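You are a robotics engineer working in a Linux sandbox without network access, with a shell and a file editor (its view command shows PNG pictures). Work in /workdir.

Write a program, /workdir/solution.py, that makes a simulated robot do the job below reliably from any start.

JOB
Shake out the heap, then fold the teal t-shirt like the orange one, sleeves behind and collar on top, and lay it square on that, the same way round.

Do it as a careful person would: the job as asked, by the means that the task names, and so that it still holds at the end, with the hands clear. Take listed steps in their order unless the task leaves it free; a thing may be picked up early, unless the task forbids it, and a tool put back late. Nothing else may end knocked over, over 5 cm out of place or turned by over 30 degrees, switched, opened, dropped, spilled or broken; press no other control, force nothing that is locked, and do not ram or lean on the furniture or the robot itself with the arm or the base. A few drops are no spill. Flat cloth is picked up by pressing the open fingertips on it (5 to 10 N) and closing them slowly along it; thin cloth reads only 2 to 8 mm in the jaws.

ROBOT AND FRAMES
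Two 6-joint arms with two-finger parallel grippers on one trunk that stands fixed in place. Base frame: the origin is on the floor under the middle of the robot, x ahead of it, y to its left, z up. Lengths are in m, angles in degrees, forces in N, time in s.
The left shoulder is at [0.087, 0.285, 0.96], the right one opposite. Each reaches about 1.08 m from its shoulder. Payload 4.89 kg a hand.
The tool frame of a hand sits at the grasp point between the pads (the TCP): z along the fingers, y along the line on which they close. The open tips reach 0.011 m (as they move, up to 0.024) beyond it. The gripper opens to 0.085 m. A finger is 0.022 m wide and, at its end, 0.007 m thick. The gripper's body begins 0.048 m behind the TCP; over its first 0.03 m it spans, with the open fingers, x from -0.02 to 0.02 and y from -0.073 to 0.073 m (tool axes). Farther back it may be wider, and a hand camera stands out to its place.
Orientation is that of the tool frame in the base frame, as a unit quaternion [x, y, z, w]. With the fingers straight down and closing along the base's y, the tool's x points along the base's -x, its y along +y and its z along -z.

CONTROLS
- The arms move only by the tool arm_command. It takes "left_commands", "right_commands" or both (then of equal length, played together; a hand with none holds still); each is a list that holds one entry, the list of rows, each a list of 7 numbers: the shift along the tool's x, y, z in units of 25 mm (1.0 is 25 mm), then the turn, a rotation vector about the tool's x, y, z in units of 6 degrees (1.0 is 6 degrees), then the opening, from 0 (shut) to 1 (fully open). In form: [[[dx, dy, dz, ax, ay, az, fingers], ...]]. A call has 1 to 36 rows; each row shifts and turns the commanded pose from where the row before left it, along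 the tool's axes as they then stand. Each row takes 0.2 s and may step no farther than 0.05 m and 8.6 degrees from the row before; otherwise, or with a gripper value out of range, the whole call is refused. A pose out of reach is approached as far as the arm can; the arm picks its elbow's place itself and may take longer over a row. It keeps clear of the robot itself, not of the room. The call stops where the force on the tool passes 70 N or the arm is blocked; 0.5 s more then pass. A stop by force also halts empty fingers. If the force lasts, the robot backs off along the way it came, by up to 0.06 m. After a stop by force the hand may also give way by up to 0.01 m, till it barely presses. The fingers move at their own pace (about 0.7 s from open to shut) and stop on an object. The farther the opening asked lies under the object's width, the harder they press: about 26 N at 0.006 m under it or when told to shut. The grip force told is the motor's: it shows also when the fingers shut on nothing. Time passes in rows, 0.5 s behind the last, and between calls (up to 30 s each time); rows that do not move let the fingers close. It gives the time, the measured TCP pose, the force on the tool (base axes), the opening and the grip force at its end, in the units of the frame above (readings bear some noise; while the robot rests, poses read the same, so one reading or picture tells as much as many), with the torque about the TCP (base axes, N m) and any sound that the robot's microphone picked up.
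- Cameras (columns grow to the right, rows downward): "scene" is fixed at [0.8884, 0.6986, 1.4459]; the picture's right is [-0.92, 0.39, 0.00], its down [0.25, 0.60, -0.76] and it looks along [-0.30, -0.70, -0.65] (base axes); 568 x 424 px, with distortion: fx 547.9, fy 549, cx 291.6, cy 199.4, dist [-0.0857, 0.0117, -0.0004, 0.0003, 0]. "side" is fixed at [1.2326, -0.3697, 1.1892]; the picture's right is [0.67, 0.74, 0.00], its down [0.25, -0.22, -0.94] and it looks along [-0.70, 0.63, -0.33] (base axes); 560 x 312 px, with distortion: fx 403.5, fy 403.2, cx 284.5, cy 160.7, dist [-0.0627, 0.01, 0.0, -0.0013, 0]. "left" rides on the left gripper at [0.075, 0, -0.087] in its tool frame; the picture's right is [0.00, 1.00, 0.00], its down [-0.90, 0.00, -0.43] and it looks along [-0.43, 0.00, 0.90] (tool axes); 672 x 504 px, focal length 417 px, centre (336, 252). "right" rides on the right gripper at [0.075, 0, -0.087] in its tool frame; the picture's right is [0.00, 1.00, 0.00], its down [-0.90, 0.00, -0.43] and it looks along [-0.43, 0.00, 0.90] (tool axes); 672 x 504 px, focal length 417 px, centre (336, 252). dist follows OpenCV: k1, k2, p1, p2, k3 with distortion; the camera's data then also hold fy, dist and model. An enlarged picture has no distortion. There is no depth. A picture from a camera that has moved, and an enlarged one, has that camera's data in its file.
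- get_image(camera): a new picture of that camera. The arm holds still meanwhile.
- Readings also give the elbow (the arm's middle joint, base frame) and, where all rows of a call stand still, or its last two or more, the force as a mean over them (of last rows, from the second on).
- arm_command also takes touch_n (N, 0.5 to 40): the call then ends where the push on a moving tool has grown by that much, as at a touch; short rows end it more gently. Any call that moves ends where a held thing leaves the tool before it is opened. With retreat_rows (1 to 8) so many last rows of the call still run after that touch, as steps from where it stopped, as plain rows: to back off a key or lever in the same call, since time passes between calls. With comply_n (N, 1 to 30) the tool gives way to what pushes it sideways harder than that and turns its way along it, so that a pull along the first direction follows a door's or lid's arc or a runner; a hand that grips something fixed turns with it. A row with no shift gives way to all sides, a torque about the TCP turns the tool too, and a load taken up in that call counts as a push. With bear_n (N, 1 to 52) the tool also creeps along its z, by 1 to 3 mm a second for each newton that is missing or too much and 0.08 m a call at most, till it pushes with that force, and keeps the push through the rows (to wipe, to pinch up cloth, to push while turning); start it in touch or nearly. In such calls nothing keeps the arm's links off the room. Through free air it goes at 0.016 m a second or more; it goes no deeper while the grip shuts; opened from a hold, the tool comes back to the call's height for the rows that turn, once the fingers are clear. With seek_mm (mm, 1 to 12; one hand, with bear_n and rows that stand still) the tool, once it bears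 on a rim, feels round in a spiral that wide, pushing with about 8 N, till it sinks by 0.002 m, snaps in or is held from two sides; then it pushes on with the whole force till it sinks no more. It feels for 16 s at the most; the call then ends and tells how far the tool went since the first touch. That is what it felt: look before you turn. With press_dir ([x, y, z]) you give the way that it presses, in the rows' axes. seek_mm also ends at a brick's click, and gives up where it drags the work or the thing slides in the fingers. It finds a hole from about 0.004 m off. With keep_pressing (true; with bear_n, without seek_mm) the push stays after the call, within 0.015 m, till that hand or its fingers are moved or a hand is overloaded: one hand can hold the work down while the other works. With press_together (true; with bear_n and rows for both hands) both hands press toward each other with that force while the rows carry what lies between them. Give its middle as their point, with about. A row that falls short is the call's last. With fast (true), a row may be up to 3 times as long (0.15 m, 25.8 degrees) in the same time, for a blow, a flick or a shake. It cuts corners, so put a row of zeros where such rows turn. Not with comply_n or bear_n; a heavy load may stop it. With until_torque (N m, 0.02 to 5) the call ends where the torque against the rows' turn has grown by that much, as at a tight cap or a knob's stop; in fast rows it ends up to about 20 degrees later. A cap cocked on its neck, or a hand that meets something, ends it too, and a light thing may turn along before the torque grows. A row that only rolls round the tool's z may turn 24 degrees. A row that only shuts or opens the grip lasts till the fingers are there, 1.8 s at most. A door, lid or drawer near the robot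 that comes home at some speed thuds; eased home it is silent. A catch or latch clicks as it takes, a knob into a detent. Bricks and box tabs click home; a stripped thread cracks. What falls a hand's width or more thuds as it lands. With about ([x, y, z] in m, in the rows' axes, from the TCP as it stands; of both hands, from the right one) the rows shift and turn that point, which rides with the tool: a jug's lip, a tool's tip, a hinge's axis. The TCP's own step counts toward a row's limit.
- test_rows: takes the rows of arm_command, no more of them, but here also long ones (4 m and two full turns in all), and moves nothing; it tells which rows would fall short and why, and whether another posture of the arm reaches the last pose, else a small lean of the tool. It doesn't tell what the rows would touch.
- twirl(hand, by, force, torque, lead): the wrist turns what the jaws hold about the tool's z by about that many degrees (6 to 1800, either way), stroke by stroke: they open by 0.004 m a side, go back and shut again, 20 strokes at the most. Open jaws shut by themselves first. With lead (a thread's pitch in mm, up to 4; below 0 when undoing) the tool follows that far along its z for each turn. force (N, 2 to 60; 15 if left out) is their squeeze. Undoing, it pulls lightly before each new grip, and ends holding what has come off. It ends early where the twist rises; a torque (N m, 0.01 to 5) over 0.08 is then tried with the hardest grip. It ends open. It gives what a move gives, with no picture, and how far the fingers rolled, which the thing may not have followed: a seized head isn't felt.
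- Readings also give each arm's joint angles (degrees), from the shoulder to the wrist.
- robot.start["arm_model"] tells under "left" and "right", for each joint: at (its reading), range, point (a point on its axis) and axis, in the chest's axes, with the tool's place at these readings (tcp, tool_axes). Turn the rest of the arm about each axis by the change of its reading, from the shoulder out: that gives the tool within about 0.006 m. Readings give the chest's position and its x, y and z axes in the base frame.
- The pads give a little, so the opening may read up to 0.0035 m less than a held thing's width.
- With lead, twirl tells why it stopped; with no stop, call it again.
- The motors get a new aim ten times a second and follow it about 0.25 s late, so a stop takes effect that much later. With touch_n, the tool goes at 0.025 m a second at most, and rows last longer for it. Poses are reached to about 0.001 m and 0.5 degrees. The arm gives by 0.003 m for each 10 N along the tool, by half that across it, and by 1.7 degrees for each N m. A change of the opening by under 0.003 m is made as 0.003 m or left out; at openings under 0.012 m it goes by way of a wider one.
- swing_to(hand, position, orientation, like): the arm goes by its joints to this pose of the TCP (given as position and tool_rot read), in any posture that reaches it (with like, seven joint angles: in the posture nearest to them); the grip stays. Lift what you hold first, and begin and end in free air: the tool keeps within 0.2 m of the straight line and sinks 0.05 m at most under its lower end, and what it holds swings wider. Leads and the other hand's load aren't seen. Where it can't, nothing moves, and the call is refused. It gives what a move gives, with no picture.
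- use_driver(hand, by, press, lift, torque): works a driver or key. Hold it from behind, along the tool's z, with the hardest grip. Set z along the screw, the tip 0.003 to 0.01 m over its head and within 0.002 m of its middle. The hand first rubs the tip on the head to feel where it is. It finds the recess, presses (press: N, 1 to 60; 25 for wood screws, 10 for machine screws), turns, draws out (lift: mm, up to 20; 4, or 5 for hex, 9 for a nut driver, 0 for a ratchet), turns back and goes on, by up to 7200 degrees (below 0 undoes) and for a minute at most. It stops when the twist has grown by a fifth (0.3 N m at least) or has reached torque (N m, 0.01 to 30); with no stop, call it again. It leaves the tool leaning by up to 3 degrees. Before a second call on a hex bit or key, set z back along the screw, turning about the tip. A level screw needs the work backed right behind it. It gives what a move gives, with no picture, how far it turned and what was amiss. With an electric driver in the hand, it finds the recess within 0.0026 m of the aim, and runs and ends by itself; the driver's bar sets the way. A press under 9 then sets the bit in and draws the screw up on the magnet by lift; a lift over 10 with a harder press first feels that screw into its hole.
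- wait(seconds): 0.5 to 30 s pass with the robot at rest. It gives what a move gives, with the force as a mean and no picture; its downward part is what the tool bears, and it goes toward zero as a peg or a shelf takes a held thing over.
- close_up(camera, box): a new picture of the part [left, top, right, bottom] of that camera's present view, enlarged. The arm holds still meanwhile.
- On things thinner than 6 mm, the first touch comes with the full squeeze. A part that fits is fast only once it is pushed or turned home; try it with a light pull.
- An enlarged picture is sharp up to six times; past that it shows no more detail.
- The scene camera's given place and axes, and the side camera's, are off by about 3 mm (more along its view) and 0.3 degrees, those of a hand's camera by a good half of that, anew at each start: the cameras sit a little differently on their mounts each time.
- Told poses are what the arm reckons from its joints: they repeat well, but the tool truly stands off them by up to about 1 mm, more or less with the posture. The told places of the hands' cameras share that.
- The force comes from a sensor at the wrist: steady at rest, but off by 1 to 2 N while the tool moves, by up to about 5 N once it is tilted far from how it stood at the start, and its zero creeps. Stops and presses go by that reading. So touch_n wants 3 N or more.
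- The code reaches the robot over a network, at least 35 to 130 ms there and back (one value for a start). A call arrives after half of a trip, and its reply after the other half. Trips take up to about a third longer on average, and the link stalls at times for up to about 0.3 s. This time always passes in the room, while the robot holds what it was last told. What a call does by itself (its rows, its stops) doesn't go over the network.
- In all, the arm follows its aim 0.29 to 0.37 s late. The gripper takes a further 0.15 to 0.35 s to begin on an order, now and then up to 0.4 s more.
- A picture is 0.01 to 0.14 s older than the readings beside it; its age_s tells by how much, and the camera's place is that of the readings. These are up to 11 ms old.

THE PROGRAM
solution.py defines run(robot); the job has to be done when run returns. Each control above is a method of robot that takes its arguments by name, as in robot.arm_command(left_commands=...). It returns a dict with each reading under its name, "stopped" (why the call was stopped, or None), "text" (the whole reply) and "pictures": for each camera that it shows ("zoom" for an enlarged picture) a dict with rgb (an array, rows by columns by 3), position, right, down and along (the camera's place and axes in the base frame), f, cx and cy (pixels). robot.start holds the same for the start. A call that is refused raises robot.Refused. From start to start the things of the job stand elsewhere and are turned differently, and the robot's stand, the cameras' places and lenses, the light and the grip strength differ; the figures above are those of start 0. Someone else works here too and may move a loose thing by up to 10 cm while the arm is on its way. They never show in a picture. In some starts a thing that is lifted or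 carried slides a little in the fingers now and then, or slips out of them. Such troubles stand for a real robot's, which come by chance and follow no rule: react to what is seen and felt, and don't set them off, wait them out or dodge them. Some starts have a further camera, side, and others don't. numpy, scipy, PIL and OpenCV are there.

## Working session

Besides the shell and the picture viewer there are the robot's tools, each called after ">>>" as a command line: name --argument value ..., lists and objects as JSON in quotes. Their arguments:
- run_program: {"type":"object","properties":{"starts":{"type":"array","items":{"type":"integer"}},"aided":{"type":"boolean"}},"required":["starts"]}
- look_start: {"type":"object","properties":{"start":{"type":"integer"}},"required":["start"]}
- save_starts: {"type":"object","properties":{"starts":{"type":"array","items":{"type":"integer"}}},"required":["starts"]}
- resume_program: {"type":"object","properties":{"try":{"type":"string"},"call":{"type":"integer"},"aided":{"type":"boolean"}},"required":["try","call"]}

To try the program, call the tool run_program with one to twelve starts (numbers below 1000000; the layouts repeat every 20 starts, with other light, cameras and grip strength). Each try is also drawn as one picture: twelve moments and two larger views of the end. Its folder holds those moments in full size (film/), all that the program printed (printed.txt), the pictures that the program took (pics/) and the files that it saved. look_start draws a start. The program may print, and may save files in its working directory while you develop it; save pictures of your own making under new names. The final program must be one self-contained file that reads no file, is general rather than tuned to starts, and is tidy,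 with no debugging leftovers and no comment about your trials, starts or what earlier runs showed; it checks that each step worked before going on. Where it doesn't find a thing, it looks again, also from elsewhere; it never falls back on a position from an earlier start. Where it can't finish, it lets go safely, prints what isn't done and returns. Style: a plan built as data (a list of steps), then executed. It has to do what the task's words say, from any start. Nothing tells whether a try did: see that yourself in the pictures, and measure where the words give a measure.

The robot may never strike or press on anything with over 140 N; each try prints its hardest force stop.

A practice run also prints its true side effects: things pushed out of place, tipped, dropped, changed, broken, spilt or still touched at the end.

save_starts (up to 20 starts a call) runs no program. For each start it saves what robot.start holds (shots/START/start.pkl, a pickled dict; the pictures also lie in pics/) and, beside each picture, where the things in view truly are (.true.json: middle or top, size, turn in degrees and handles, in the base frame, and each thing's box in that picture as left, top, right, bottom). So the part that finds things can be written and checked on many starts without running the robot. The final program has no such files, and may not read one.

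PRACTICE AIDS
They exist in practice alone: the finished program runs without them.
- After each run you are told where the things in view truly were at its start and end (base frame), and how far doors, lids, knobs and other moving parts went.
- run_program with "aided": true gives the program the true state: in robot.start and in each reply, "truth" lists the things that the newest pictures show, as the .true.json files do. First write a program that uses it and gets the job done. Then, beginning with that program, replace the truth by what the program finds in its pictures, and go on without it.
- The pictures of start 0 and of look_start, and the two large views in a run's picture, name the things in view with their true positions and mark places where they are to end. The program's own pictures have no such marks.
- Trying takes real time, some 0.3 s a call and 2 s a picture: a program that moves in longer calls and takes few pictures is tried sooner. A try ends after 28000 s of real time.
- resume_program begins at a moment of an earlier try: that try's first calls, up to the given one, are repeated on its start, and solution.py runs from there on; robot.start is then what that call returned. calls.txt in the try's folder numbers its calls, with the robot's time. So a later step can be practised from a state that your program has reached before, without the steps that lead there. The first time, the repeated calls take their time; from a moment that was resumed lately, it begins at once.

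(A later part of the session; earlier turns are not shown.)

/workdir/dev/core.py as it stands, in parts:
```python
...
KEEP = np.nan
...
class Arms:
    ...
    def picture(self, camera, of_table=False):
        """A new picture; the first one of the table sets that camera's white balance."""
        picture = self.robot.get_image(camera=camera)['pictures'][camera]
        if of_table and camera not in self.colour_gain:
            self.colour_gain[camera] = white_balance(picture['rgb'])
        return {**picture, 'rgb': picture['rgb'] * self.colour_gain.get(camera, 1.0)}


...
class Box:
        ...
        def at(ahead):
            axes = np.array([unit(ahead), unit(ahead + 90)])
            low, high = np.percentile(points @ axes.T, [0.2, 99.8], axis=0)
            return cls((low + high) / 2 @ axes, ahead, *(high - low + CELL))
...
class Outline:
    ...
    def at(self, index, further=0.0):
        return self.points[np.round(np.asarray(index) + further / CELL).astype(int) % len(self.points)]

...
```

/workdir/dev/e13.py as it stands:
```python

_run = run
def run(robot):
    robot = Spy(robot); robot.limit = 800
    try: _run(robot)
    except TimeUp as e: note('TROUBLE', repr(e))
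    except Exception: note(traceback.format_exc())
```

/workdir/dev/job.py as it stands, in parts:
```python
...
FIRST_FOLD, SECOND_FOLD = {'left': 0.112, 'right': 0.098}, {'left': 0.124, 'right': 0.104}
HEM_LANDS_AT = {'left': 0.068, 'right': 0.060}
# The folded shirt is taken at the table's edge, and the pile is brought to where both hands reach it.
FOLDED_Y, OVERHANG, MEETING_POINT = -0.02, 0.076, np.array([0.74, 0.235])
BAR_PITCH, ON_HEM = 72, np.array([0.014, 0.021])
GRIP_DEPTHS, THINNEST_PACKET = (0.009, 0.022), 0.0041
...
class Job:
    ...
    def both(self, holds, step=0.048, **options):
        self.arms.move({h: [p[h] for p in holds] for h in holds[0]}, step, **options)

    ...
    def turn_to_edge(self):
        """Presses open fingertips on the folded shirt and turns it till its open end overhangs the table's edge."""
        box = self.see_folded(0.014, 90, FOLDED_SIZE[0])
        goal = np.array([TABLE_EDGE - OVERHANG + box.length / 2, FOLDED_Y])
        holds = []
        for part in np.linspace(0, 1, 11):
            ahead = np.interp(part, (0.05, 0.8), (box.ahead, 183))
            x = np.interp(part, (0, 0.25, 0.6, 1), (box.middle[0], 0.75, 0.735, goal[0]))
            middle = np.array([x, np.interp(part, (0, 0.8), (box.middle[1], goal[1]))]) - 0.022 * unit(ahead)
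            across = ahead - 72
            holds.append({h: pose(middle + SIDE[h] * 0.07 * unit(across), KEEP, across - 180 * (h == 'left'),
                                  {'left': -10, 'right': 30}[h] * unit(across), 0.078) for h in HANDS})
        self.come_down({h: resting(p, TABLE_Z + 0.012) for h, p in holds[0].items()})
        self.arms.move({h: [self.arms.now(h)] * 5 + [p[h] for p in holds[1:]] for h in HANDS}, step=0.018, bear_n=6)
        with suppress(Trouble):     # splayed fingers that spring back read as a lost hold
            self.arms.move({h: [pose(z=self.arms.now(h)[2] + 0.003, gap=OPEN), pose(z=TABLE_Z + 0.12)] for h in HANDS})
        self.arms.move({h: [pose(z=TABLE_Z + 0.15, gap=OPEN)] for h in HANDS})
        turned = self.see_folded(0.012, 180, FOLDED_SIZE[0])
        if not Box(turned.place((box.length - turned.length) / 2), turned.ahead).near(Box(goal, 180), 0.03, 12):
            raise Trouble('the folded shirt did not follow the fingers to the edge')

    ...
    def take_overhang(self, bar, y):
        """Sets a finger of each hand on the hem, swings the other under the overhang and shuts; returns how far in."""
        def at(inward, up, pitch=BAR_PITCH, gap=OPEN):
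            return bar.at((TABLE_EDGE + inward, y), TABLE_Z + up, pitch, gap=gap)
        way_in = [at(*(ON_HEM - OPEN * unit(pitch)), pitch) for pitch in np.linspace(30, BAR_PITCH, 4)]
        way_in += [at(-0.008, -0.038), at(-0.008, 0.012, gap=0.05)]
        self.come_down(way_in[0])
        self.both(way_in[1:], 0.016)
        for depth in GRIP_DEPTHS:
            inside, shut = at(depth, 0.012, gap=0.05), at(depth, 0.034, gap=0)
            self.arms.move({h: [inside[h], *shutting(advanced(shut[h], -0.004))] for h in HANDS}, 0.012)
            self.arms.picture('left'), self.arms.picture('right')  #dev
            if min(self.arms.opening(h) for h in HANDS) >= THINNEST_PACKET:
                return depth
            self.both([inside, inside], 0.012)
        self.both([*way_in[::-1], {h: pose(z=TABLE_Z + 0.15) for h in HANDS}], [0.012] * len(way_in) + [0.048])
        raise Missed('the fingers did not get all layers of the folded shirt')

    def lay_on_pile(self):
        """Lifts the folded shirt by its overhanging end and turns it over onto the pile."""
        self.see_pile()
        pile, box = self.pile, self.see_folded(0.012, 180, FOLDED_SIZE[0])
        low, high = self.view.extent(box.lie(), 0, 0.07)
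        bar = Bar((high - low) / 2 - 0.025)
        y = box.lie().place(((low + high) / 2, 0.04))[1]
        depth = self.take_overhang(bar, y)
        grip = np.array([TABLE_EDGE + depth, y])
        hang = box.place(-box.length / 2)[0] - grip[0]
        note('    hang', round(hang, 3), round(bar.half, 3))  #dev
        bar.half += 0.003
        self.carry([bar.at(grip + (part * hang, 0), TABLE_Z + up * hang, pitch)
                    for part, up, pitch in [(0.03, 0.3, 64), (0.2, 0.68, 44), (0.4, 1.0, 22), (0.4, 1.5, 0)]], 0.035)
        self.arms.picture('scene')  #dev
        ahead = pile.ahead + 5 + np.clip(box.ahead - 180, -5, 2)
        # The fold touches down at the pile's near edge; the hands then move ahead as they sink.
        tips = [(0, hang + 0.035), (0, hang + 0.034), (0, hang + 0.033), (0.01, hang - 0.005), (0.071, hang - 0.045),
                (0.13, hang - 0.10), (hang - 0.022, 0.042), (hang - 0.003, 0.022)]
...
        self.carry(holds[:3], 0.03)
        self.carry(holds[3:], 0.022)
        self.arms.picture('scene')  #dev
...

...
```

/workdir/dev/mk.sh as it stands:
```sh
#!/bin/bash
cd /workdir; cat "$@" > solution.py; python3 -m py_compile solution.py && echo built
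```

View /workdir/mine/m.png

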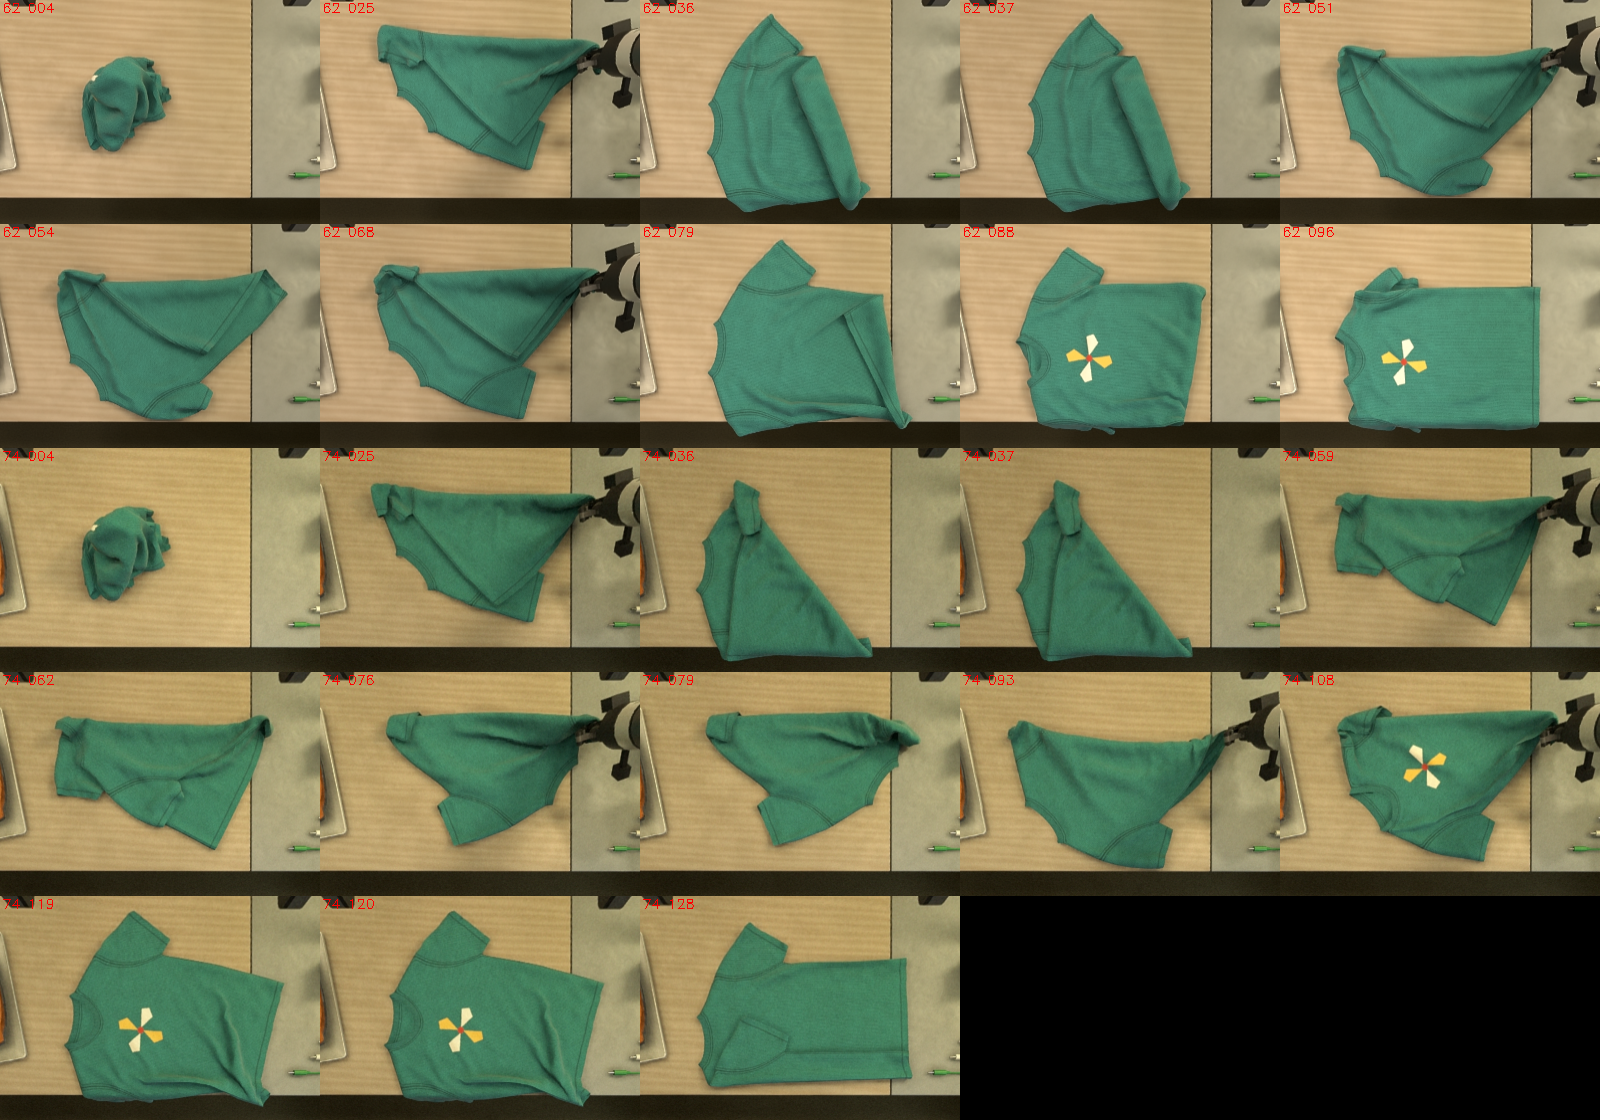

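```bash
cd /workdir; cp dev/core.py dev/core_027.py; cp dev/job.py dev/job_027.py; python3 - <<'E'
def edit(p,pairs):
    s=open(p).read()
    for a,b in pairs:
        assert s.count(a)==1,(s.count(a),a)
        s=s.replace(a,b)
    open(p,'w').write(s)
edit('dev/job.py',[
("{'left': 0.068, 'right': 0.060}","{'left': 0.070, 'right': 0.061}"),
("-0.02, 0.076, np","-0.02, 0.073, np"),
("np.array([0.014, 0.021])","np.array([0.012, 0.014])"),
("(box.ahead, 183))\n","(box.ahead, 184))\n"),
("pile.ahead + 5 + np.clip(box.ahead - 180, -5, 2)","pile.ahead + 6 + np.clip(box.ahead - 180, -5, 2)"),
("way_in += [at(-0.008, -0.038), at(-0.008, 0.012, gap=0.05)]","way_in += [at(-0.007, -0.06), at(-0.02, -0.03), at(-0.018, -0.005), at(-0.008, 0.012, gap=0.05)]"),
("        self.both(way_in[1:], 0.016)\n","        self.both(way_in[1:4], 0.016)  #dev\n        self.arms.picture('left')  #dev\n        self.both(way_in[4:], 0.016)  #dev\n        #KEEP self.both(way_in[1:], 0.016)\n"),
])
s=open('dev/job.py').read()
s=s.replace("        self.both(way_in[1:4], 0.016)  #dev\n        self.arms.picture('left')  #dev\n        self.both(way_in[4:], 0.016)  #dev\n        #KEEP self.both(way_in[1:], 0.016)\n","        self.both(way_in[1:5], 0.016)\n        self.arms.picture('left')  #dev\n        self.both(way_in[5:], 0.014)\n        self.arms.picture('left')  #dev\n")
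open('dev/job.py','w').write(s)
E
sed -n '/def take_overhang/,/def check_result/p' dev/job.py; dev/mk.sh dev/core.py dev/job.py dev/hooks.py dev/e13.py; python3 mine/t12.py 2 2>&1 | tail -42 | head -24 | cut -c1-150
```

```text
    def take_overhang(self, bar, y):
        """Sets a finger of each hand on the hem, swings the other under the overhang and shuts; returns how far in."""
        def at(inward, up, pitch=BAR_PITCH, gap=OPEN):
            return bar.at((TABLE_EDGE + inward, y), TABLE_Z + up, pitch, gap=gap)
        way_in = [at(*(ON_HEM - OPEN * unit(pitch)), pitch) for pitch in np.linspace(30, BAR_PITCH, 4)]
        way_in += [at(-0.007, -0.06), at(-0.02, -0.03), at(-0.018, -0.005), at(-0.008, 0.012, gap=0.05)]
        self.come_down(way_in[0])
        self.both(way_in[1:5], 0.016)
        self.arms.picture('left')  #dev
        self.both(way_in[5:], 0.014)
        self.arms.picture('left')  #dev
        for depth in GRIP_DEPTHS:
            inside, shut = at(depth, 0.012, gap=0.05), at(depth, 0.034, gap=0)
            self.arms.move({h: [inside[h], *shutting(advanced(shut[h], -0.004))] for h in HANDS}, 0.012)
            self.arms.picture('left'), self.arms.picture('right')  #dev
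            if min(self.arms.opening(h) for h in HANDS) >= THINNEST_PACKET:
                return depth
            self.both([inside, inside], 0.012)
        self.both([*way_in[::-1], {h: pose(z=TABLE_Z + 0.15) for h in HANDS}], [0.012] * len(way_in) + [0.048])
        raise Missed('the fingers did not get all layers of the folded shirt')

    def lay_on_pile(self):
        """Lifts the folded shirt by its overhanging end and turns it over onto the pile."""
        self.see_pile()
        pile, box = self.pile, self.see_folded(0.012, 180, FOLDED_SIZE[0])
        low, high = self.view.extent(box.lie(), 0, 0.07)
        bar = Bar((high - low) / 2 - 0.025)
        y = box.lie().place(((low + high) / 2, 0.04))[1]
        depth = self.take_overhang(bar, y)
        grip = np.array([TABLE_EDGE + depth, y])
        hang = box.place(-box.length / 2)[0] - grip[0]
        note('    hang', round(hang, 3), round(bar.half, 3))  #dev
        bar.half += 0.003
        self.carry([bar.at(grip + (part * hang, 0), TABLE_Z + up * hang, pitch)
                    for part, up, pitch in [(0.03, 0.3, 64), (0.2, 0.68, 44), (0.4, 1.0, 22), (0.4, 1.5, 0)]], 0.035)
        self.arms.picture('scene')  #dev
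        ahead = pile.ahead + 6 + np.clip(box.ahead - 180, -5, 2)
        # The fold touches down at the pile's near edge; the hands then move ahead as they sink.
        tips = [(0, hang + 0.035), (0, hang + 0.034), (0, hang + 0.033), (0.01, hang - 0.005), (0.071, hang - 0.045),
                (0.13, hang - 0.10), (hang - 0.022, 0.042), (hang - 0.003, 0.022)]
        holds = [bar.at(pile.place(by - 0.109), PILE_TOP + up, 0, ahead, reaching=3 * by / hang) for by, up in tips]
        self.carry(holds[:3], 0.03)
        self.carry(holds[3:], 0.022)
        self.arms.picture('scene')  #dev
        self.let_go(*HANDS, gap=0.04, brush=(OVERHANG + depth - 0.014) * unit(pile.ahead))

    def check_result(self):
built
71 138.2/7 see_folded.look | L 655,160,1315 o85.0 F0,0,0 | R 550,-200,1000 o85.0 F0,0,0 
72 see_folded.look PIC left 
    box [0.643, -0.019, 180.0, 0.232, 0.212, 0.995]
73 139.6/7 see_pile.look | L 655,560,1315 o85.0 F0,0,0 | R 550,-200,1000 o85.0 F0,0,0 
74 see_pile.look PIC left 
    pile [0.761, 0.633, 11.61, 0.044] 574
75 141.0/7 fetch_pile.push_tray | L 758,802,914 o85.0 F0,0,0 | R 550,-200,1000 o85.0 F0,0,0 
76 142.8/7 push_tray.come_down | L 758,802,754 o85.0 F0,0,0 | R 550,-200,1000 o85.0 F0,0,0 
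77 149.0/7 fetch_pile.push_tray | L 771,401,894 o85.0 F0,0,0 | R 550,-200,1000 o85.0 F0,0,0 
78 150.6/7 see_pile.look | L 655,160,1315 o85.0 F0,0,0 | R 550,-200,1000 o85.0 F0,0,0 
79 see_pile.look PIC left 
    pile [0.741, 0.236, -0.074, 0.05] 934
80 see_pile.look PIC left 
    pile [0.742, 0.236, -0.174, 0.05] 947
81 see_folded.look PIC left 
    box [0.643, -0.019, 180.0, 0.232, 0.212, 0.995]
82 153.4/7 take_overhang.come_down | L 550,63,742 o85.0 F0,0,0 | R 550,-101,742 o85.0 F0,0,0 
83 155.4/8 take_overhang.both | L 576,63,724 o85.0 F0,0,0 | R 576,-101,724 o85.0 F0,0,0 
84 lay_on_pile.take_overhang PIC left 
85 157.2/8 take_overhang.both | L 562,65,782 o50.0 F0,0,0 | R 562,-103,782 o50.0 F0,0,0 
86 lay_on_pile.take_overhang PIC left 
87 159.4/8 lay_on_pile.take_overhang | L 568,66,781 o5.5 F0,0,0 | R 568,-104,781 o5.5 F0,0,0 
88 lay_on_pile.take_overhang PIC left 
89 lay_on_pile.take_overhang PIC right 
```

>>> run_program --starts '[65,69,70,71,73,75,78,79,80,83,94,96]'

```text
start 65: the program ran to its end; ended at 540 s after 207 calls; force stops 0; side effects: none; picture: runs/028_start65/film.png
truly, at the start (base frame, m): teal t-shirt middle [0.799, 0.24, 0.775], its own corners (two of the hem, then the upper outer ends) [[0.718, 0.245, 0.742], [0.794, 0.263, 0.741], [0.816, 0.142, 0.741], [0.738, 0.313, 0.744]], the middle of its top edge [0.89, 0.187, 0.741], 17% lying open; green lead plug middle [0.633, -0.169, 0.746], turned -1.0 degrees; white lead plug middle [0.669, -0.219, 0.746], turned -1.0 degrees; red lead plug middle [0.705, -0.239, 0.746], turned -1.0 degrees; blue lead plug middle [0.777, -0.269, 0.746], turned -1.0 degrees; black lead plug middle [0.741, -0.329, 0.746], turned -1.0 degrees; folded orange t-shirt middle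 [0.766, 0.626, 0.775], turned -81.0 degrees; folded grey t-shirt middle [0.769, 0.63, 0.754], turned -83.0 degrees; laundry tray middle [0.77, 0.627, 0.746], turned -82.0 degrees
truly, at the end (base frame, m): teal t-shirt middle [0.752, 0.623, 0.8], its own corners (two of the hem, then the upper outer ends) [[0.843, 0.686, 0.802], [0.85, 0.582, 0.79], [0.773, 0.657, 0.797], [0.771, 0.622, 0.797]], the middle of its top edge [0.872, 0.634, 0.787], 28% lying open; green lead plug middle [0.633, -0.169, 0.746], turned -1.0 degrees; white lead plug middle [0.669, -0.219, 0.746], turned -1.0 degrees; red lead plug middle [0.705, -0.239, 0.746], turned -1.0 degrees; black lead plug middle [0.741, -0.329, 0.746], turned -1.0 degrees; blue lead plug middle [0.777, -0.269, 0.746], turned -1.0 degrees
Could not fold the hem up behind: stopped in row 8 (left hand): the held thing left the tool; the commanded pose is now the measured one
Could not shake the shirt out: the free sleeve does not lie on the side that the right hand holds
Done: the teal shirt lies folded on the orange one.

start 69: the program ran to its end; ended at 242 s after 103 calls; force stops 0; side effects: none; picture: runs/028_start69/film.png
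truly, at the start (base frame, m): teal t-shirt middle [0.799, 0.24, 0.775], its own corners (two of the hem, then the upper outer ends) [[0.718, 0.245, 0.742], [0.794, 0.263, 0.741], [0.816, 0.142, 0.741], [0.738, 0.313, 0.744]], the middle of its top edge [0.89, 0.187, 0.741], 17% lying open; green lead plug middle [0.633, -0.169, 0.746], turned -1.0 degrees; white lead plug middle [0.669, -0.219, 0.746], turned -1.0 degrees; red lead plug middle [0.705, -0.239, 0.746], turned -1.0 degrees; folded orange t-shirt middle [0.79, 0.661, 0.775], turned -99.0 degrees; folded grey t-shirt middle [0.794, 0.664, 0.754], turned -101.0 degrees; laundry tray middle [0.795, 0.661, 0.746], turned -100.0 degrees; blue lead plug middle [0.777, -0.269, 0.746], turned -1.0 degrees; black lead plug middle [0.741, -0.329, 0.746], turned -1.0 degrees
truly, at the end (base frame, m): teal t-shirt middle [0.772, 0.661, 0.801], its own corners (two of the hem, then the upper outer ends) [[0.872, 0.661, 0.794], [0.869, 0.628, 0.795], [0.819, 0.699, 0.803], [0.79, 0.625, 0.795]], the middle of its top edge [0.885, 0.637, 0.793], 25% lying open; green lead plug middle [0.633, -0.169, 0.746], turned -1.0 degrees; white lead plug middle [0.669, -0.219, 0.746], turned -1.0 degrees; red lead plug middle [0.705, -0.239, 0.746], turned -1.0 degrees; black lead plug middle [0.741, -0.329, 0.746], turned -1.0 degrees; blue lead plug middle [0.777, -0.269, 0.746], turned -1.0 degrees
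Done: the teal shirt lies folded on the orange one.

start 70: the program ran to its end; ended at 210 s after 94 calls; force stops 0; side effects: none; picture: runs/028_start70/film.png
truly, at the start (base frame, m): teal t-shirt middle [0.781, 0.22, 0.775], its own corners (two of the hem, then the upper outer ends) [[0.862, 0.215, 0.742], [0.786, 0.197, 0.741], [0.764, 0.318, 0.741], [0.842, 0.147, 0.744]], the middle of its top edge [0.69, 0.273, 0.741], 17% lying open; green lead plug middle [0.633, -0.169, 0.746], turned -1.0 degrees; white lead plug middle [0.669, -0.219, 0.746], turned -1.0 degrees; red lead plug middle [0.705, -0.239, 0.746], turned -1.0 degrees; folded orange t-shirt middle [0.808, 0.568, 0.775], turned -99.0 degrees; folded grey t-shirt middle [0.812, 0.571, 0.754], turned -101.0 degrees; laundry tray middle [0.812, 0.568, 0.746], turned -100.0 degrees; blue lead plug middle [0.777, -0.269, 0.746], turned -1.0 degrees; black lead plug middle [0.741, -0.329, 0.746], turned -1.0 degrees
truly, at the end (base frame, m): teal t-shirt middle [0.788, 0.566, 0.802], its own corners (two of the hem, then the upper outer ends) [[0.89, 0.593, 0.802], [0.889, 0.522, 0.797], [0.819, 0.609, 0.812], [0.81, 0.569, 0.793]], the middle of its top edge [0.901, 0.541, 0.788], 25% lying open; green lead plug middle [0.633, -0.169, 0.746], turned -1.0 degrees; white lead plug middle [0.669, -0.219, 0.746], turned -1.0 degrees; red lead plug middle [0.705, -0.239, 0.746], turned -1.0 degrees; black lead plug middle [0.741, -0.329, 0.746], turned -1.0 degrees; blue lead plug middle [0.777, -0.269, 0.746], turned -1.0 degrees
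Done: the teal shirt lies folded on the orange one.

start 71: the program ran to its end; ended at 255 s after 103 calls; force stops 0; side effects: none; picture: runs/028_start71/film.png
truly, at the start (base frame, m): teal t-shirt middle [0.799, 0.24, 0.775], its own corners (two of the hem, then the upper outer ends) [[0.718, 0.245, 0.742], [0.794, 0.263, 0.741], [0.816, 0.142, 0.741], [0.738, 0.313, 0.744]], the middle of its top edge [0.89, 0.187, 0.741], 17% lying open; green lead plug middle [0.633, -0.169, 0.746], turned -1.0 degrees; white lead plug middle [0.669, -0.219, 0.746], turned -1.0 degrees; red lead plug middle [0.705, -0.239, 0.746], turned -1.0 degrees; blue lead plug middle [0.777, -0.269, 0.746], turned -1.0 degrees; black lead plug middle [0.741, -0.329, 0.746], turned -1.0 degrees; folded orange t-shirt middle [0.786, 0.628, 0.775], turned -103.0 degrees; folded grey t-shirt middle [0.79, 0.631, 0.754], turned -105.0 degrees; laundry tray middle [0.79, 0.628, 0.746], turned -104.0 degrees
truly, at the end (base frame, m): teal t-shirt middle [0.768, 0.624, 0.799], its own corners (two of the hem, then the upper outer ends) [[0.874, 0.631, 0.805], [0.88, 0.563, 0.796], [0.803, 0.66, 0.8], [0.752, 0.597, 0.8]], the middle of its top edge [0.875, 0.601, 0.807], 26% lying open; green lead plug middle [0.633, -0.169, 0.746], turned -1.0 degrees; white lead plug middle [0.669, -0.219, 0.746], turned -1.0 degrees; red lead plug middle [0.705, -0.239, 0.746], turned -1.0 degrees; black lead plug middle [0.741, -0.329, 0.746], turned -1.0 degrees; blue lead plug middle [0.777, -0.269, 0.746], turned -1.0 degrees
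Done: the teal shirt lies folded on the orange one.

start 73: the program ran to its end; ended at 539 s after 236 calls; force stops 0; side effects: none; picture: runs/028_start73/film.png
truly, at the start (base frame, m): teal t-shirt middle [0.799, 0.24, 0.775], its own corners (two of the hem, then the upper outer ends) [[0.718, 0.245, 0.742], [0.794, 0.263, 0.741], [0.816, 0.142, 0.741], [0.738, 0.313, 0.744]], the middle of its top edge [0.89, 0.187, 0.741], 17% lying open; green lead plug middle [0.633, -0.169, 0.746], turned -1.0 degrees; white lead plug middle [0.669, -0.219, 0.746], turned -1.0 degrees; red lead plug middle [0.705, -0.239, 0.746], turned -1.0 degrees; blue lead plug middle [0.777, -0.269, 0.746], turned -1.0 degrees; black lead plug middle [0.741, -0.329, 0.746], turned -1.0 degrees; folded orange t-shirt middle [0.758, 0.591, 0.775], turned -83.0 degrees; folded grey t-shirt middle [0.761, 0.595, 0.754], turned -85.0 degrees; laundry tray middle [0.762, 0.593, 0.746], turned -84.0 degrees
truly, at the end (base frame, m): teal t-shirt middle [0.747, 0.592, 0.799], its own corners (two of the hem, then the upper outer ends) [[0.849, 0.669, 0.802], [0.861, 0.553, 0.789], [0.776, 0.621, 0.796], [0.773, 0.582, 0.795]], the middle of its top edge [0.861, 0.593, 0.793], 28% lying open; green lead plug middle [0.633, -0.169, 0.746], turned -1.0 degrees; white lead plug middle [0.669, -0.219, 0.746], turned -1.0 degrees; red lead plug middle [0.705, -0.239, 0.746], turned -1.0 degrees; black lead plug middle [0.741, -0.329, 0.746], turned -1.0 degrees; blue lead plug middle [0.777, -0.269, 0.746], turned -1.0 degrees
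Could not fold the hem up behind: stopped in row 5 (right hand): the held thing left the tool; the commanded pose is now the measured one
Could not shake the shirt out: the free sleeve does not lie on the side that the right hand holds
Could not shake the shirt out: no sleeve lies free
Could not shake the shirt out: no sleeve lies free
Done: the teal shirt lies folded on the orange one.

start 75: the program ran to its end; ended at 326 s after 129 calls; force stops 0; side effects: none; picture: runs/028_start75/film.png
truly, at the start (base frame, m): teal t-shirt middle [0.799, 0.24, 0.775], its own corners (two of the hem, then the upper outer ends) [[0.718, 0.245, 0.742], [0.794, 0.263, 0.741], [0.816, 0.142, 0.741], [0.738, 0.313, 0.744]], the middle of its top edge [0.89, 0.187, 0.741], 17% lying open; green lead plug middle [0.633, -0.169, 0.746], turned -1.0 degrees; white lead plug middle [0.669, -0.219, 0.746], turned -1.0 degrees; red lead plug middle [0.705, -0.239, 0.746], turned -1.0 degrees; blue lead plug middle [0.777, -0.269, 0.746], turned -1.0 degrees; black lead plug middle [0.741, -0.329, 0.746], turned -1.0 degrees
truly, at the end (base frame, m): teal t-shirt middle [0.763, 0.596, 0.802], its own corners (two of the hem, then the upper outer ends) [[0.874, 0.614, 0.799], [0.844, 0.515, 0.787], [0.8, 0.621, 0.809], [0.766, 0.643, 0.794]], the middle of its top edge [0.874, 0.565, 0.79], 26% lying open; green lead plug middle [0.633, -0.169, 0.746], turned -1.0 degrees; white lead plug middle [0.669, -0.219, 0.746], turned -1.0 degrees; red lead plug middle [0.705, -0.239, 0.746], turned -1.0 degrees; black lead plug middle [0.741, -0.329, 0.746], turned -1.0 degrees; blue lead plug middle [0.777, -0.269, 0.746], turned -1.0 degrees
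Done: the teal shirt lies folded on the orange one.

start 78: the program ran to its end; ended at 195 s after 94 calls; force stops 0; side effects: none; picture: runs/028_start78/film.png
truly, at the start (base frame, m): teal t-shirt middle [0.781, 0.22, 0.775], its own corners (two of the hem, then the upper outer ends) [[0.862, 0.215, 0.742], [0.786, 0.197, 0.741], [0.764, 0.318, 0.741], [0.842, 0.147, 0.744]], the middle of its top edge [0.69, 0.273, 0.741], 17% lying open; green lead plug middle [0.633, -0.169, 0.746], turned -1.0 degrees; white lead plug middle [0.669, -0.219, 0.746], turned -1.0 degrees; folded orange t-shirt middle [0.785, 0.611, 0.775], turned -108.0 degrees; red lead plug middle [0.705, -0.239, 0.746], turned -1.0 degrees; folded grey t-shirt middle [0.79, 0.614, 0.754], turned -110.0 degrees; laundry tray middle [0.789, 0.611, 0.746], turned -109.0 degrees; black lead plug middle [0.741, -0.329, 0.746], turned -1.0 degrees
truly, at the end (base frame, m): teal t-shirt middle [0.767, 0.616, 0.799], its own corners (two of the hem, then the upper outer ends) [[0.89, 0.615, 0.801], [0.859, 0.528, 0.799], [0.809, 0.648, 0.799], [0.772, 0.584, 0.791]], the middle of its top edge [0.874, 0.572, 0.791], 27% lying open; green lead plug middle [0.633, -0.169, 0.746], turned -1.0 degrees; white lead plug middle [0.669, -0.219, 0.746], turned -1.0 degrees; red lead plug middle [0.705, -0.239, 0.746], turned -1.0 degrees; black lead plug middle [0.741, -0.329, 0.746], turned -1.0 degrees; blue lead plug middle [0.777, -0.269, 0.746], turned -1.0 degrees
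Done: the teal shirt lies folded on the orange one.

start 79: the program ran to its end; ended at 333 s after 129 calls; force stops 0; side effects: none; picture: runs/028_start79/film.png
truly, at the start (base frame, m): teal t-shirt middle [0.799, 0.24, 0.775], its own corners (two of the hem, then the upper outer ends) [[0.718, 0.245, 0.742], [0.794, 0.263, 0.741], [0.816, 0.142, 0.741], [0.738, 0.313, 0.744]], the middle of its top edge [0.89, 0.187, 0.741], 17% lying open; green lead plug middle [0.633, -0.169, 0.746], turned -1.0 degrees; white lead plug middle [0.669, -0.219, 0.746], turned -1.0 degrees; red lead plug middle [0.705, -0.239, 0.746], turned -1.0 degrees; folded orange t-shirt middle [0.803, 0.536, 0.775], turned -62.0 degrees; blue lead plug middle [0.777, -0.269, 0.746], turned -1.0 degrees; folded grey t-shirt middle [0.804, 0.541, 0.754], turned -63.0 degrees; black lead plug middle [0.741, -0.329, 0.746], turned -1.0 degrees; laundry tray middle [0.806, 0.538, 0.746], turned -63.0 degrees
truly, at the end (base frame, m): teal t-shirt middle [0.782, 0.53, 0.799], its own corners (two of the hem, then the upper outer ends) [[0.852, 0.623, 0.795], [0.902, 0.526, 0.794], [0.791, 0.561, 0.804], [0.809, 0.576, 0.795]], the middle of its top edge [0.882, 0.578, 0.787], 28% lying open; green lead plug middle [0.633, -0.169, 0.746], turned -1.0 degrees; white lead plug middle [0.669, -0.219, 0.746], turned -1.0 degrees; red lead plug middle [0.705, -0.239, 0.746], turned -1.0 degrees; black lead plug middle [0.741, -0.329, 0.746], turned -1.0 degrees; blue lead plug middle [0.777, -0.269, 0.746], turned -1.0 degrees
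Done: the teal shirt lies folded on the orange one.

start 80: the program ran to its end; ended at 639 s after 263 calls; force stops 0; side effects: none; picture: runs/028_start80/film.png
truly, at the start (base frame, m): teal t-shirt middle [0.781, 0.22, 0.775], its own corners (two of the hem, then the upper outer ends) [[0.862, 0.215, 0.742], [0.786, 0.197, 0.741], [0.764, 0.318, 0.741], [0.842, 0.147, 0.744]], the middle of its top edge [0.69, 0.273, 0.741], 17% lying open; folded orange t-shirt middle [0.784, 0.542, 0.775], turned -102.0 degrees; green lead plug middle [0.633, -0.169, 0.746], turned -1.0 degrees; folded grey t-shirt middle [0.788, 0.545, 0.754], turned -103.0 degrees; laundry tray middle [0.788, 0.542, 0.746], turned -102.0 degrees; white lead plug middle [0.669, -0.219, 0.746], turned -1.0 degrees; red lead plug middle [0.705, -0.239, 0.746], turned -1.0 degrees; blue lead plug middle [0.777, -0.269, 0.746], turned -1.0 degrees; black lead plug middle [0.741, -0.329, 0.746], turned -1.0 degrees
truly, at the end (base frame, m): teal t-shirt middle [0.765, 0.545, 0.802], its own corners (two of the hem, then the upper outer ends) [[0.881, 0.577, 0.799], [0.848, 0.474, 0.79], [0.811, 0.581, 0.809], [0.751, 0.572, 0.798]], the middle of its top edge [0.878, 0.511, 0.787], 26% lying open; green lead plug middle [0.633, -0.169, 0.746], turned -1.0 degrees; white lead plug middle [0.669, -0.219, 0.746], turned -1.0 degrees; red lead plug middle [0.705, -0.239, 0.746], turned -1.0 degrees; black lead plug middle [0.741, -0.329, 0.746], turned -1.0 degrees; blue lead plug middle [0.777, -0.269, 0.746], turned -1.0 degrees
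Could not see that it lies neat and square: it does not lie square on the pile
Could not shake the shirt out: the free sleeve does not lie on the side that the right hand holds
Could not spread it flat: the far sleeve does not lie free
Done: the teal shirt lies folded on the orange one.

start 83: the program ran to its end; ended at 260 s after 114 calls; force stops 0; side effects: none; picture: runs/028_start83/film.png
truly, at the start (base frame, m): teal t-shirt middle [0.781, 0.22, 0.775], its own corners (two of the hem, then the upper outer ends) [[0.862, 0.215, 0.742], [0.786, 0.197, 0.741], [0.764, 0.318, 0.741], [0.842, 0.147, 0.744]], the middle of its top edge [0.69, 0.273, 0.741], 17% lying open; green lead plug middle [0.633, -0.169, 0.746], turned -1.0 degrees; white lead plug middle [0.669, -0.219, 0.746], turned -1.0 degrees; folded orange t-shirt middle [0.781, 0.591, 0.775], turned -85.0 degrees; folded grey t-shirt middle [0.784, 0.595, 0.754], turned -86.0 degrees; red lead plug middle [0.705, -0.239, 0.746], turned -1.0 degrees; laundry tray middle [0.785, 0.592, 0.746], turned -85.0 degrees; black lead plug middle [0.741, -0.329, 0.746], turned -1.0 degrees
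truly, at the end (base frame, m): teal t-shirt middle [0.757, 0.594, 0.801], its own corners (two of the hem, then the upper outer ends) [[0.858, 0.647, 0.796], [0.855, 0.551, 0.796], [0.793, 0.637, 0.805], [0.775, 0.589, 0.797]], the middle of its top edge [0.877, 0.58, 0.787], 27% lying open; green lead plug middle [0.633, -0.169, 0.746], turned -1.0 degrees; white lead plug middle [0.669, -0.219, 0.746], turned -1.0 degrees; red lead plug middle [0.705, -0.239, 0.746], turned -1.0 degrees; black lead plug middle [0.741, -0.329, 0.746], turned -1.0 degrees; blue lead plug middle [0.777, -0.269, 0.746], turned -1.0 degrees
Could not shake the shirt out: the left hand holds no cloth
Done: the teal shirt lies folded on the orange one.

start 94: the program ran to its end; ended at 223 s after 103 calls; force stops 0; side effects: none; picture: runs/028_start94/film.png
truly, at the start (base frame, m): teal t-shirt middle [0.799, 0.24, 0.775], its own corners (two of the hem, then the upper outer ends) [[0.718, 0.245, 0.742], [0.794, 0.263, 0.741], [0.816, 0.142, 0.741], [0.738, 0.313, 0.744]], the middle of its top edge [0.89, 0.187, 0.741], 17% lying open; green lead plug middle [0.633, -0.169, 0.746], turned -1.0 degrees; white lead plug middle [0.669, -0.219, 0.746], turned -1.0 degrees; red lead plug middle [0.705, -0.239, 0.746], turned -1.0 degrees; folded orange t-shirt middle [0.786, 0.61, 0.775], turned -78.0 degrees; folded grey t-shirt middle [0.788, 0.614, 0.754], turned -79.0 degrees; laundry tray middle [0.789, 0.612, 0.746], turned -79.0 degrees; blue lead plug middle [0.777, -0.269, 0.746], turned -1.0 degrees; black lead plug middle [0.741, -0.329, 0.746], turned -1.0 degrees
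truly, at the end (base frame, m): teal t-shirt middle [0.762, 0.602, 0.801], its own corners (two of the hem, then the upper outer ends) [[0.852, 0.666, 0.798], [0.882, 0.589, 0.798], [0.777, 0.648, 0.813], [0.786, 0.618, 0.792]], the middle of its top edge [0.874, 0.631, 0.791], 26% lying open; green lead plug middle [0.633, -0.169, 0.746], turned -1.0 degrees; white lead plug middle [0.669, -0.219, 0.746], turned -1.0 degrees; red lead plug middle [0.705, -0.239, 0.746], turned -1.0 degrees; black lead plug middle [0.741, -0.329, 0.746], turned -1.0 degrees; blue lead plug middle [0.777, -0.269, 0.746], turned -1.0 degrees
Done: the teal shirt lies folded on the orange one.

start 96: the program ran to its end; ended at 339 s after 138 calls; force stops 0; side effects: none; picture: runs/028_start96/film.png
truly, at the start (base frame, m): teal t-shirt middle [0.781, 0.22, 0.775], its own corners (two of the hem, then the upper outer ends) [[0.862, 0.215, 0.742], [0.786, 0.197, 0.741], [0.764, 0.318, 0.741], [0.842, 0.147, 0.744]], the middle of its top edge [0.69, 0.273, 0.741], 17% lying open; green lead plug middle [0.633, -0.169, 0.746], turned -1.0 degrees; white lead plug middle [0.669, -0.219, 0.746], turned -1.0 degrees; red lead plug middle [0.705, -0.239, 0.746], turned -1.0 degrees; folded orange t-shirt middle [0.791, 0.628, 0.775], turned -69.0 degrees; blue lead plug middle [0.777, -0.269, 0.746], turned -1.0 degrees; folded grey t-shirt middle [0.792, 0.633, 0.754], turned -71.0 degrees; laundry tray middle [0.794, 0.631, 0.746], turned -70.0 degrees; black lead plug middle [0.741, -0.329, 0.746], turned -1.0 degrees
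truly, at the end (base frame, m): teal t-shirt middle [0.761, 0.622, 0.801], its own corners (two of the hem, then the upper outer ends) [[0.851, 0.695, 0.791], [0.874, 0.614, 0.79], [0.785, 0.676, 0.81], [0.769, 0.619, 0.794]], the middle of its top edge [0.882, 0.657, 0.795], 26% lying open; green lead plug middle [0.633, -0.169, 0.746], turned -1.0 degrees; white lead plug middle [0.669, -0.219, 0.746], turned -1.0 degrees; red lead plug middle [0.705, -0.239, 0.746], turned -1.0 degrees; black lead plug middle [0.741, -0.329, 0.746], turned -1.0 degrees; blue lead plug middle [0.777, -0.269, 0.746], turned -1.0 degrees
Done: the teal shirt lies folded on the orange one.
```

```bash
cd /workdir; for d in runs/028_start*; do echo -n "${d:5} "; grep -E "^    box" $d/log.txt | tail -3 | sed -n '1p;3p' | tr -d '\n' | sed 's/    box//g'; grep "lay_on_pile.take_overhang |" $d/log.txt | grep -oE " o[0-9.]+" | tr -d '\n'; echo; grep "^    result" $d/log.txt ; done; python3 mine/r.py 028 see_folded:-1,check_result:-1,see_pile:-1 2 65 69 70 71 73 75 78 79 80 83 94 96
```

```text
028_start65  [0.725, 0.239, 94.0, 0.25, 0.222, 0.939] [0.648, -0.019, 178.5, 0.212, 0.216, 0.95] o8.0 o6.3
    result [0.001, 0.002, -1.0, 0.233, 0.223, 0.96, 990.0, 0.104] [[0.113, 0.109], [0.117, 0.113]]
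028_start69  [0.711, 0.248, 91.5, 0.247, 0.208, 0.931] [0.645, -0.013, 182.0, 0.217, 0.207, 0.934] o4.8 o6.4
    result [-0.006, 0.001, 1.0, 0.227, 0.212, 0.92, 891.0, 0.11] [[0.119, 0.103], [0.108, 0.106]]
028_start70  [0.713, 0.237, 93.5, 0.247, 0.213, 0.945] [0.651, -0.018, 181.5, 0.21, 0.211, 0.939] o5.6 o4.8
    result [-0.006, 0.001, 2.0, 0.221, 0.216, 0.931, 935.0, 0.108] [[0.118, 0.105], [0.105, 0.106]]
028_start71  [0.714, 0.247, 93.0, 0.239, 0.213, 0.938] [0.645, -0.012, 180.0, 0.208, 0.21, 0.94] o7.2 o8.0
    result [-0.002, -0.0, -0.5, 0.231, 0.213, 0.942, 971.0, 0.115] [[0.116, 0.106], [0.112, 0.106]]
028_start73  [0.73, 0.233, 90.0, 0.248, 0.238, 0.932] [0.652, -0.017, 182.5, 0.214, 0.23, 0.949] o8.1 o5.6
    result [0.0, 0.005, -3.5, 0.235, 0.226, 0.94, 989.0, 0.114] [[0.113, 0.112], [0.119, 0.117]]
028_start75  [0.718, 0.238, 92.0, 0.239, 0.221, 0.94] [0.643, -0.009, 180.0, 0.208, 0.216, 0.936] o7.7 o4.5
    result [-0.013, 0.004, -7.0, 0.224, 0.216, 0.952, 1005.0, 0.105] [[0.117, 0.11], [0.104, 0.12]]
028_start78  [0.72, 0.25, 94.5, 0.243, 0.218, 0.952] [0.647, -0.02, 184.5, 0.207, 0.217, 0.93] o7.2 o6.5
    result [-0.003, 0.002, -3.5, 0.234, 0.211, 0.962, 963.0, 0.118] [[0.116, 0.107], [0.114, 0.109]]
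028_start79  [0.725, 0.251, 90.0, 0.248, 0.224, 0.956] [0.65, -0.021, 182.0, 0.214, 0.222, 0.944] o8.1 o5.1
    result [-0.003, 0.001, -1.5, 0.234, 0.223, 0.935, 939.0, 0.11] [[0.118, 0.11], [0.114, 0.112]]
028_start80  [0.712, 0.249, 92.5, 0.246, 0.204, 0.946] [0.648, -0.019, 182.0, 0.21, 0.202, 0.929] o6.5 o6.5 o8.1 o4.9
    result [-0.014, -0.005, 0.0, 0.222, 0.2, 0.951, 996.0, 0.107] [[0.124, 0.104], [0.097, 0.094]]
    result [-0.007, 0.006, -2.0, 0.229, 0.205, 0.936, 1053.0, 0.104] [[0.119, 0.097], [0.107, 0.108]]
028_start83  [0.717, 0.245, 91.0, 0.252, 0.218, 0.94] [0.648, -0.025, 184.0, 0.22, 0.215, 0.942] o8.0 o3.2 o7.6 o6.1
    result [-0.008, 0.007, -4.0, 0.227, 0.219, 0.955, 1050.0, 0.108] [[0.117, 0.106], [0.107, 0.12]]
028_start94  [0.715, 0.255, 92.0, 0.241, 0.214, 0.94] [0.639, -0.014, 180.0, 0.212, 0.21, 0.938] o7.6 o6.9
    result [-0.006, 0.003, 0.0, 0.225, 0.214, 0.954, 983.0, 0.11] [[0.117, 0.102], [0.106, 0.109]]
028_start96  [0.71, 0.243, 94.0, 0.246, 0.204, 0.952] [0.645, -0.018, 181.0, 0.209, 0.204, 0.921] o8.8 o5.2
    result [-0.011, 0.006, -5.0, 0.231, 0.206, 0.941, 1008.0, 0.115] [[0.12, 0.101], [0.107, 0.109]]
```

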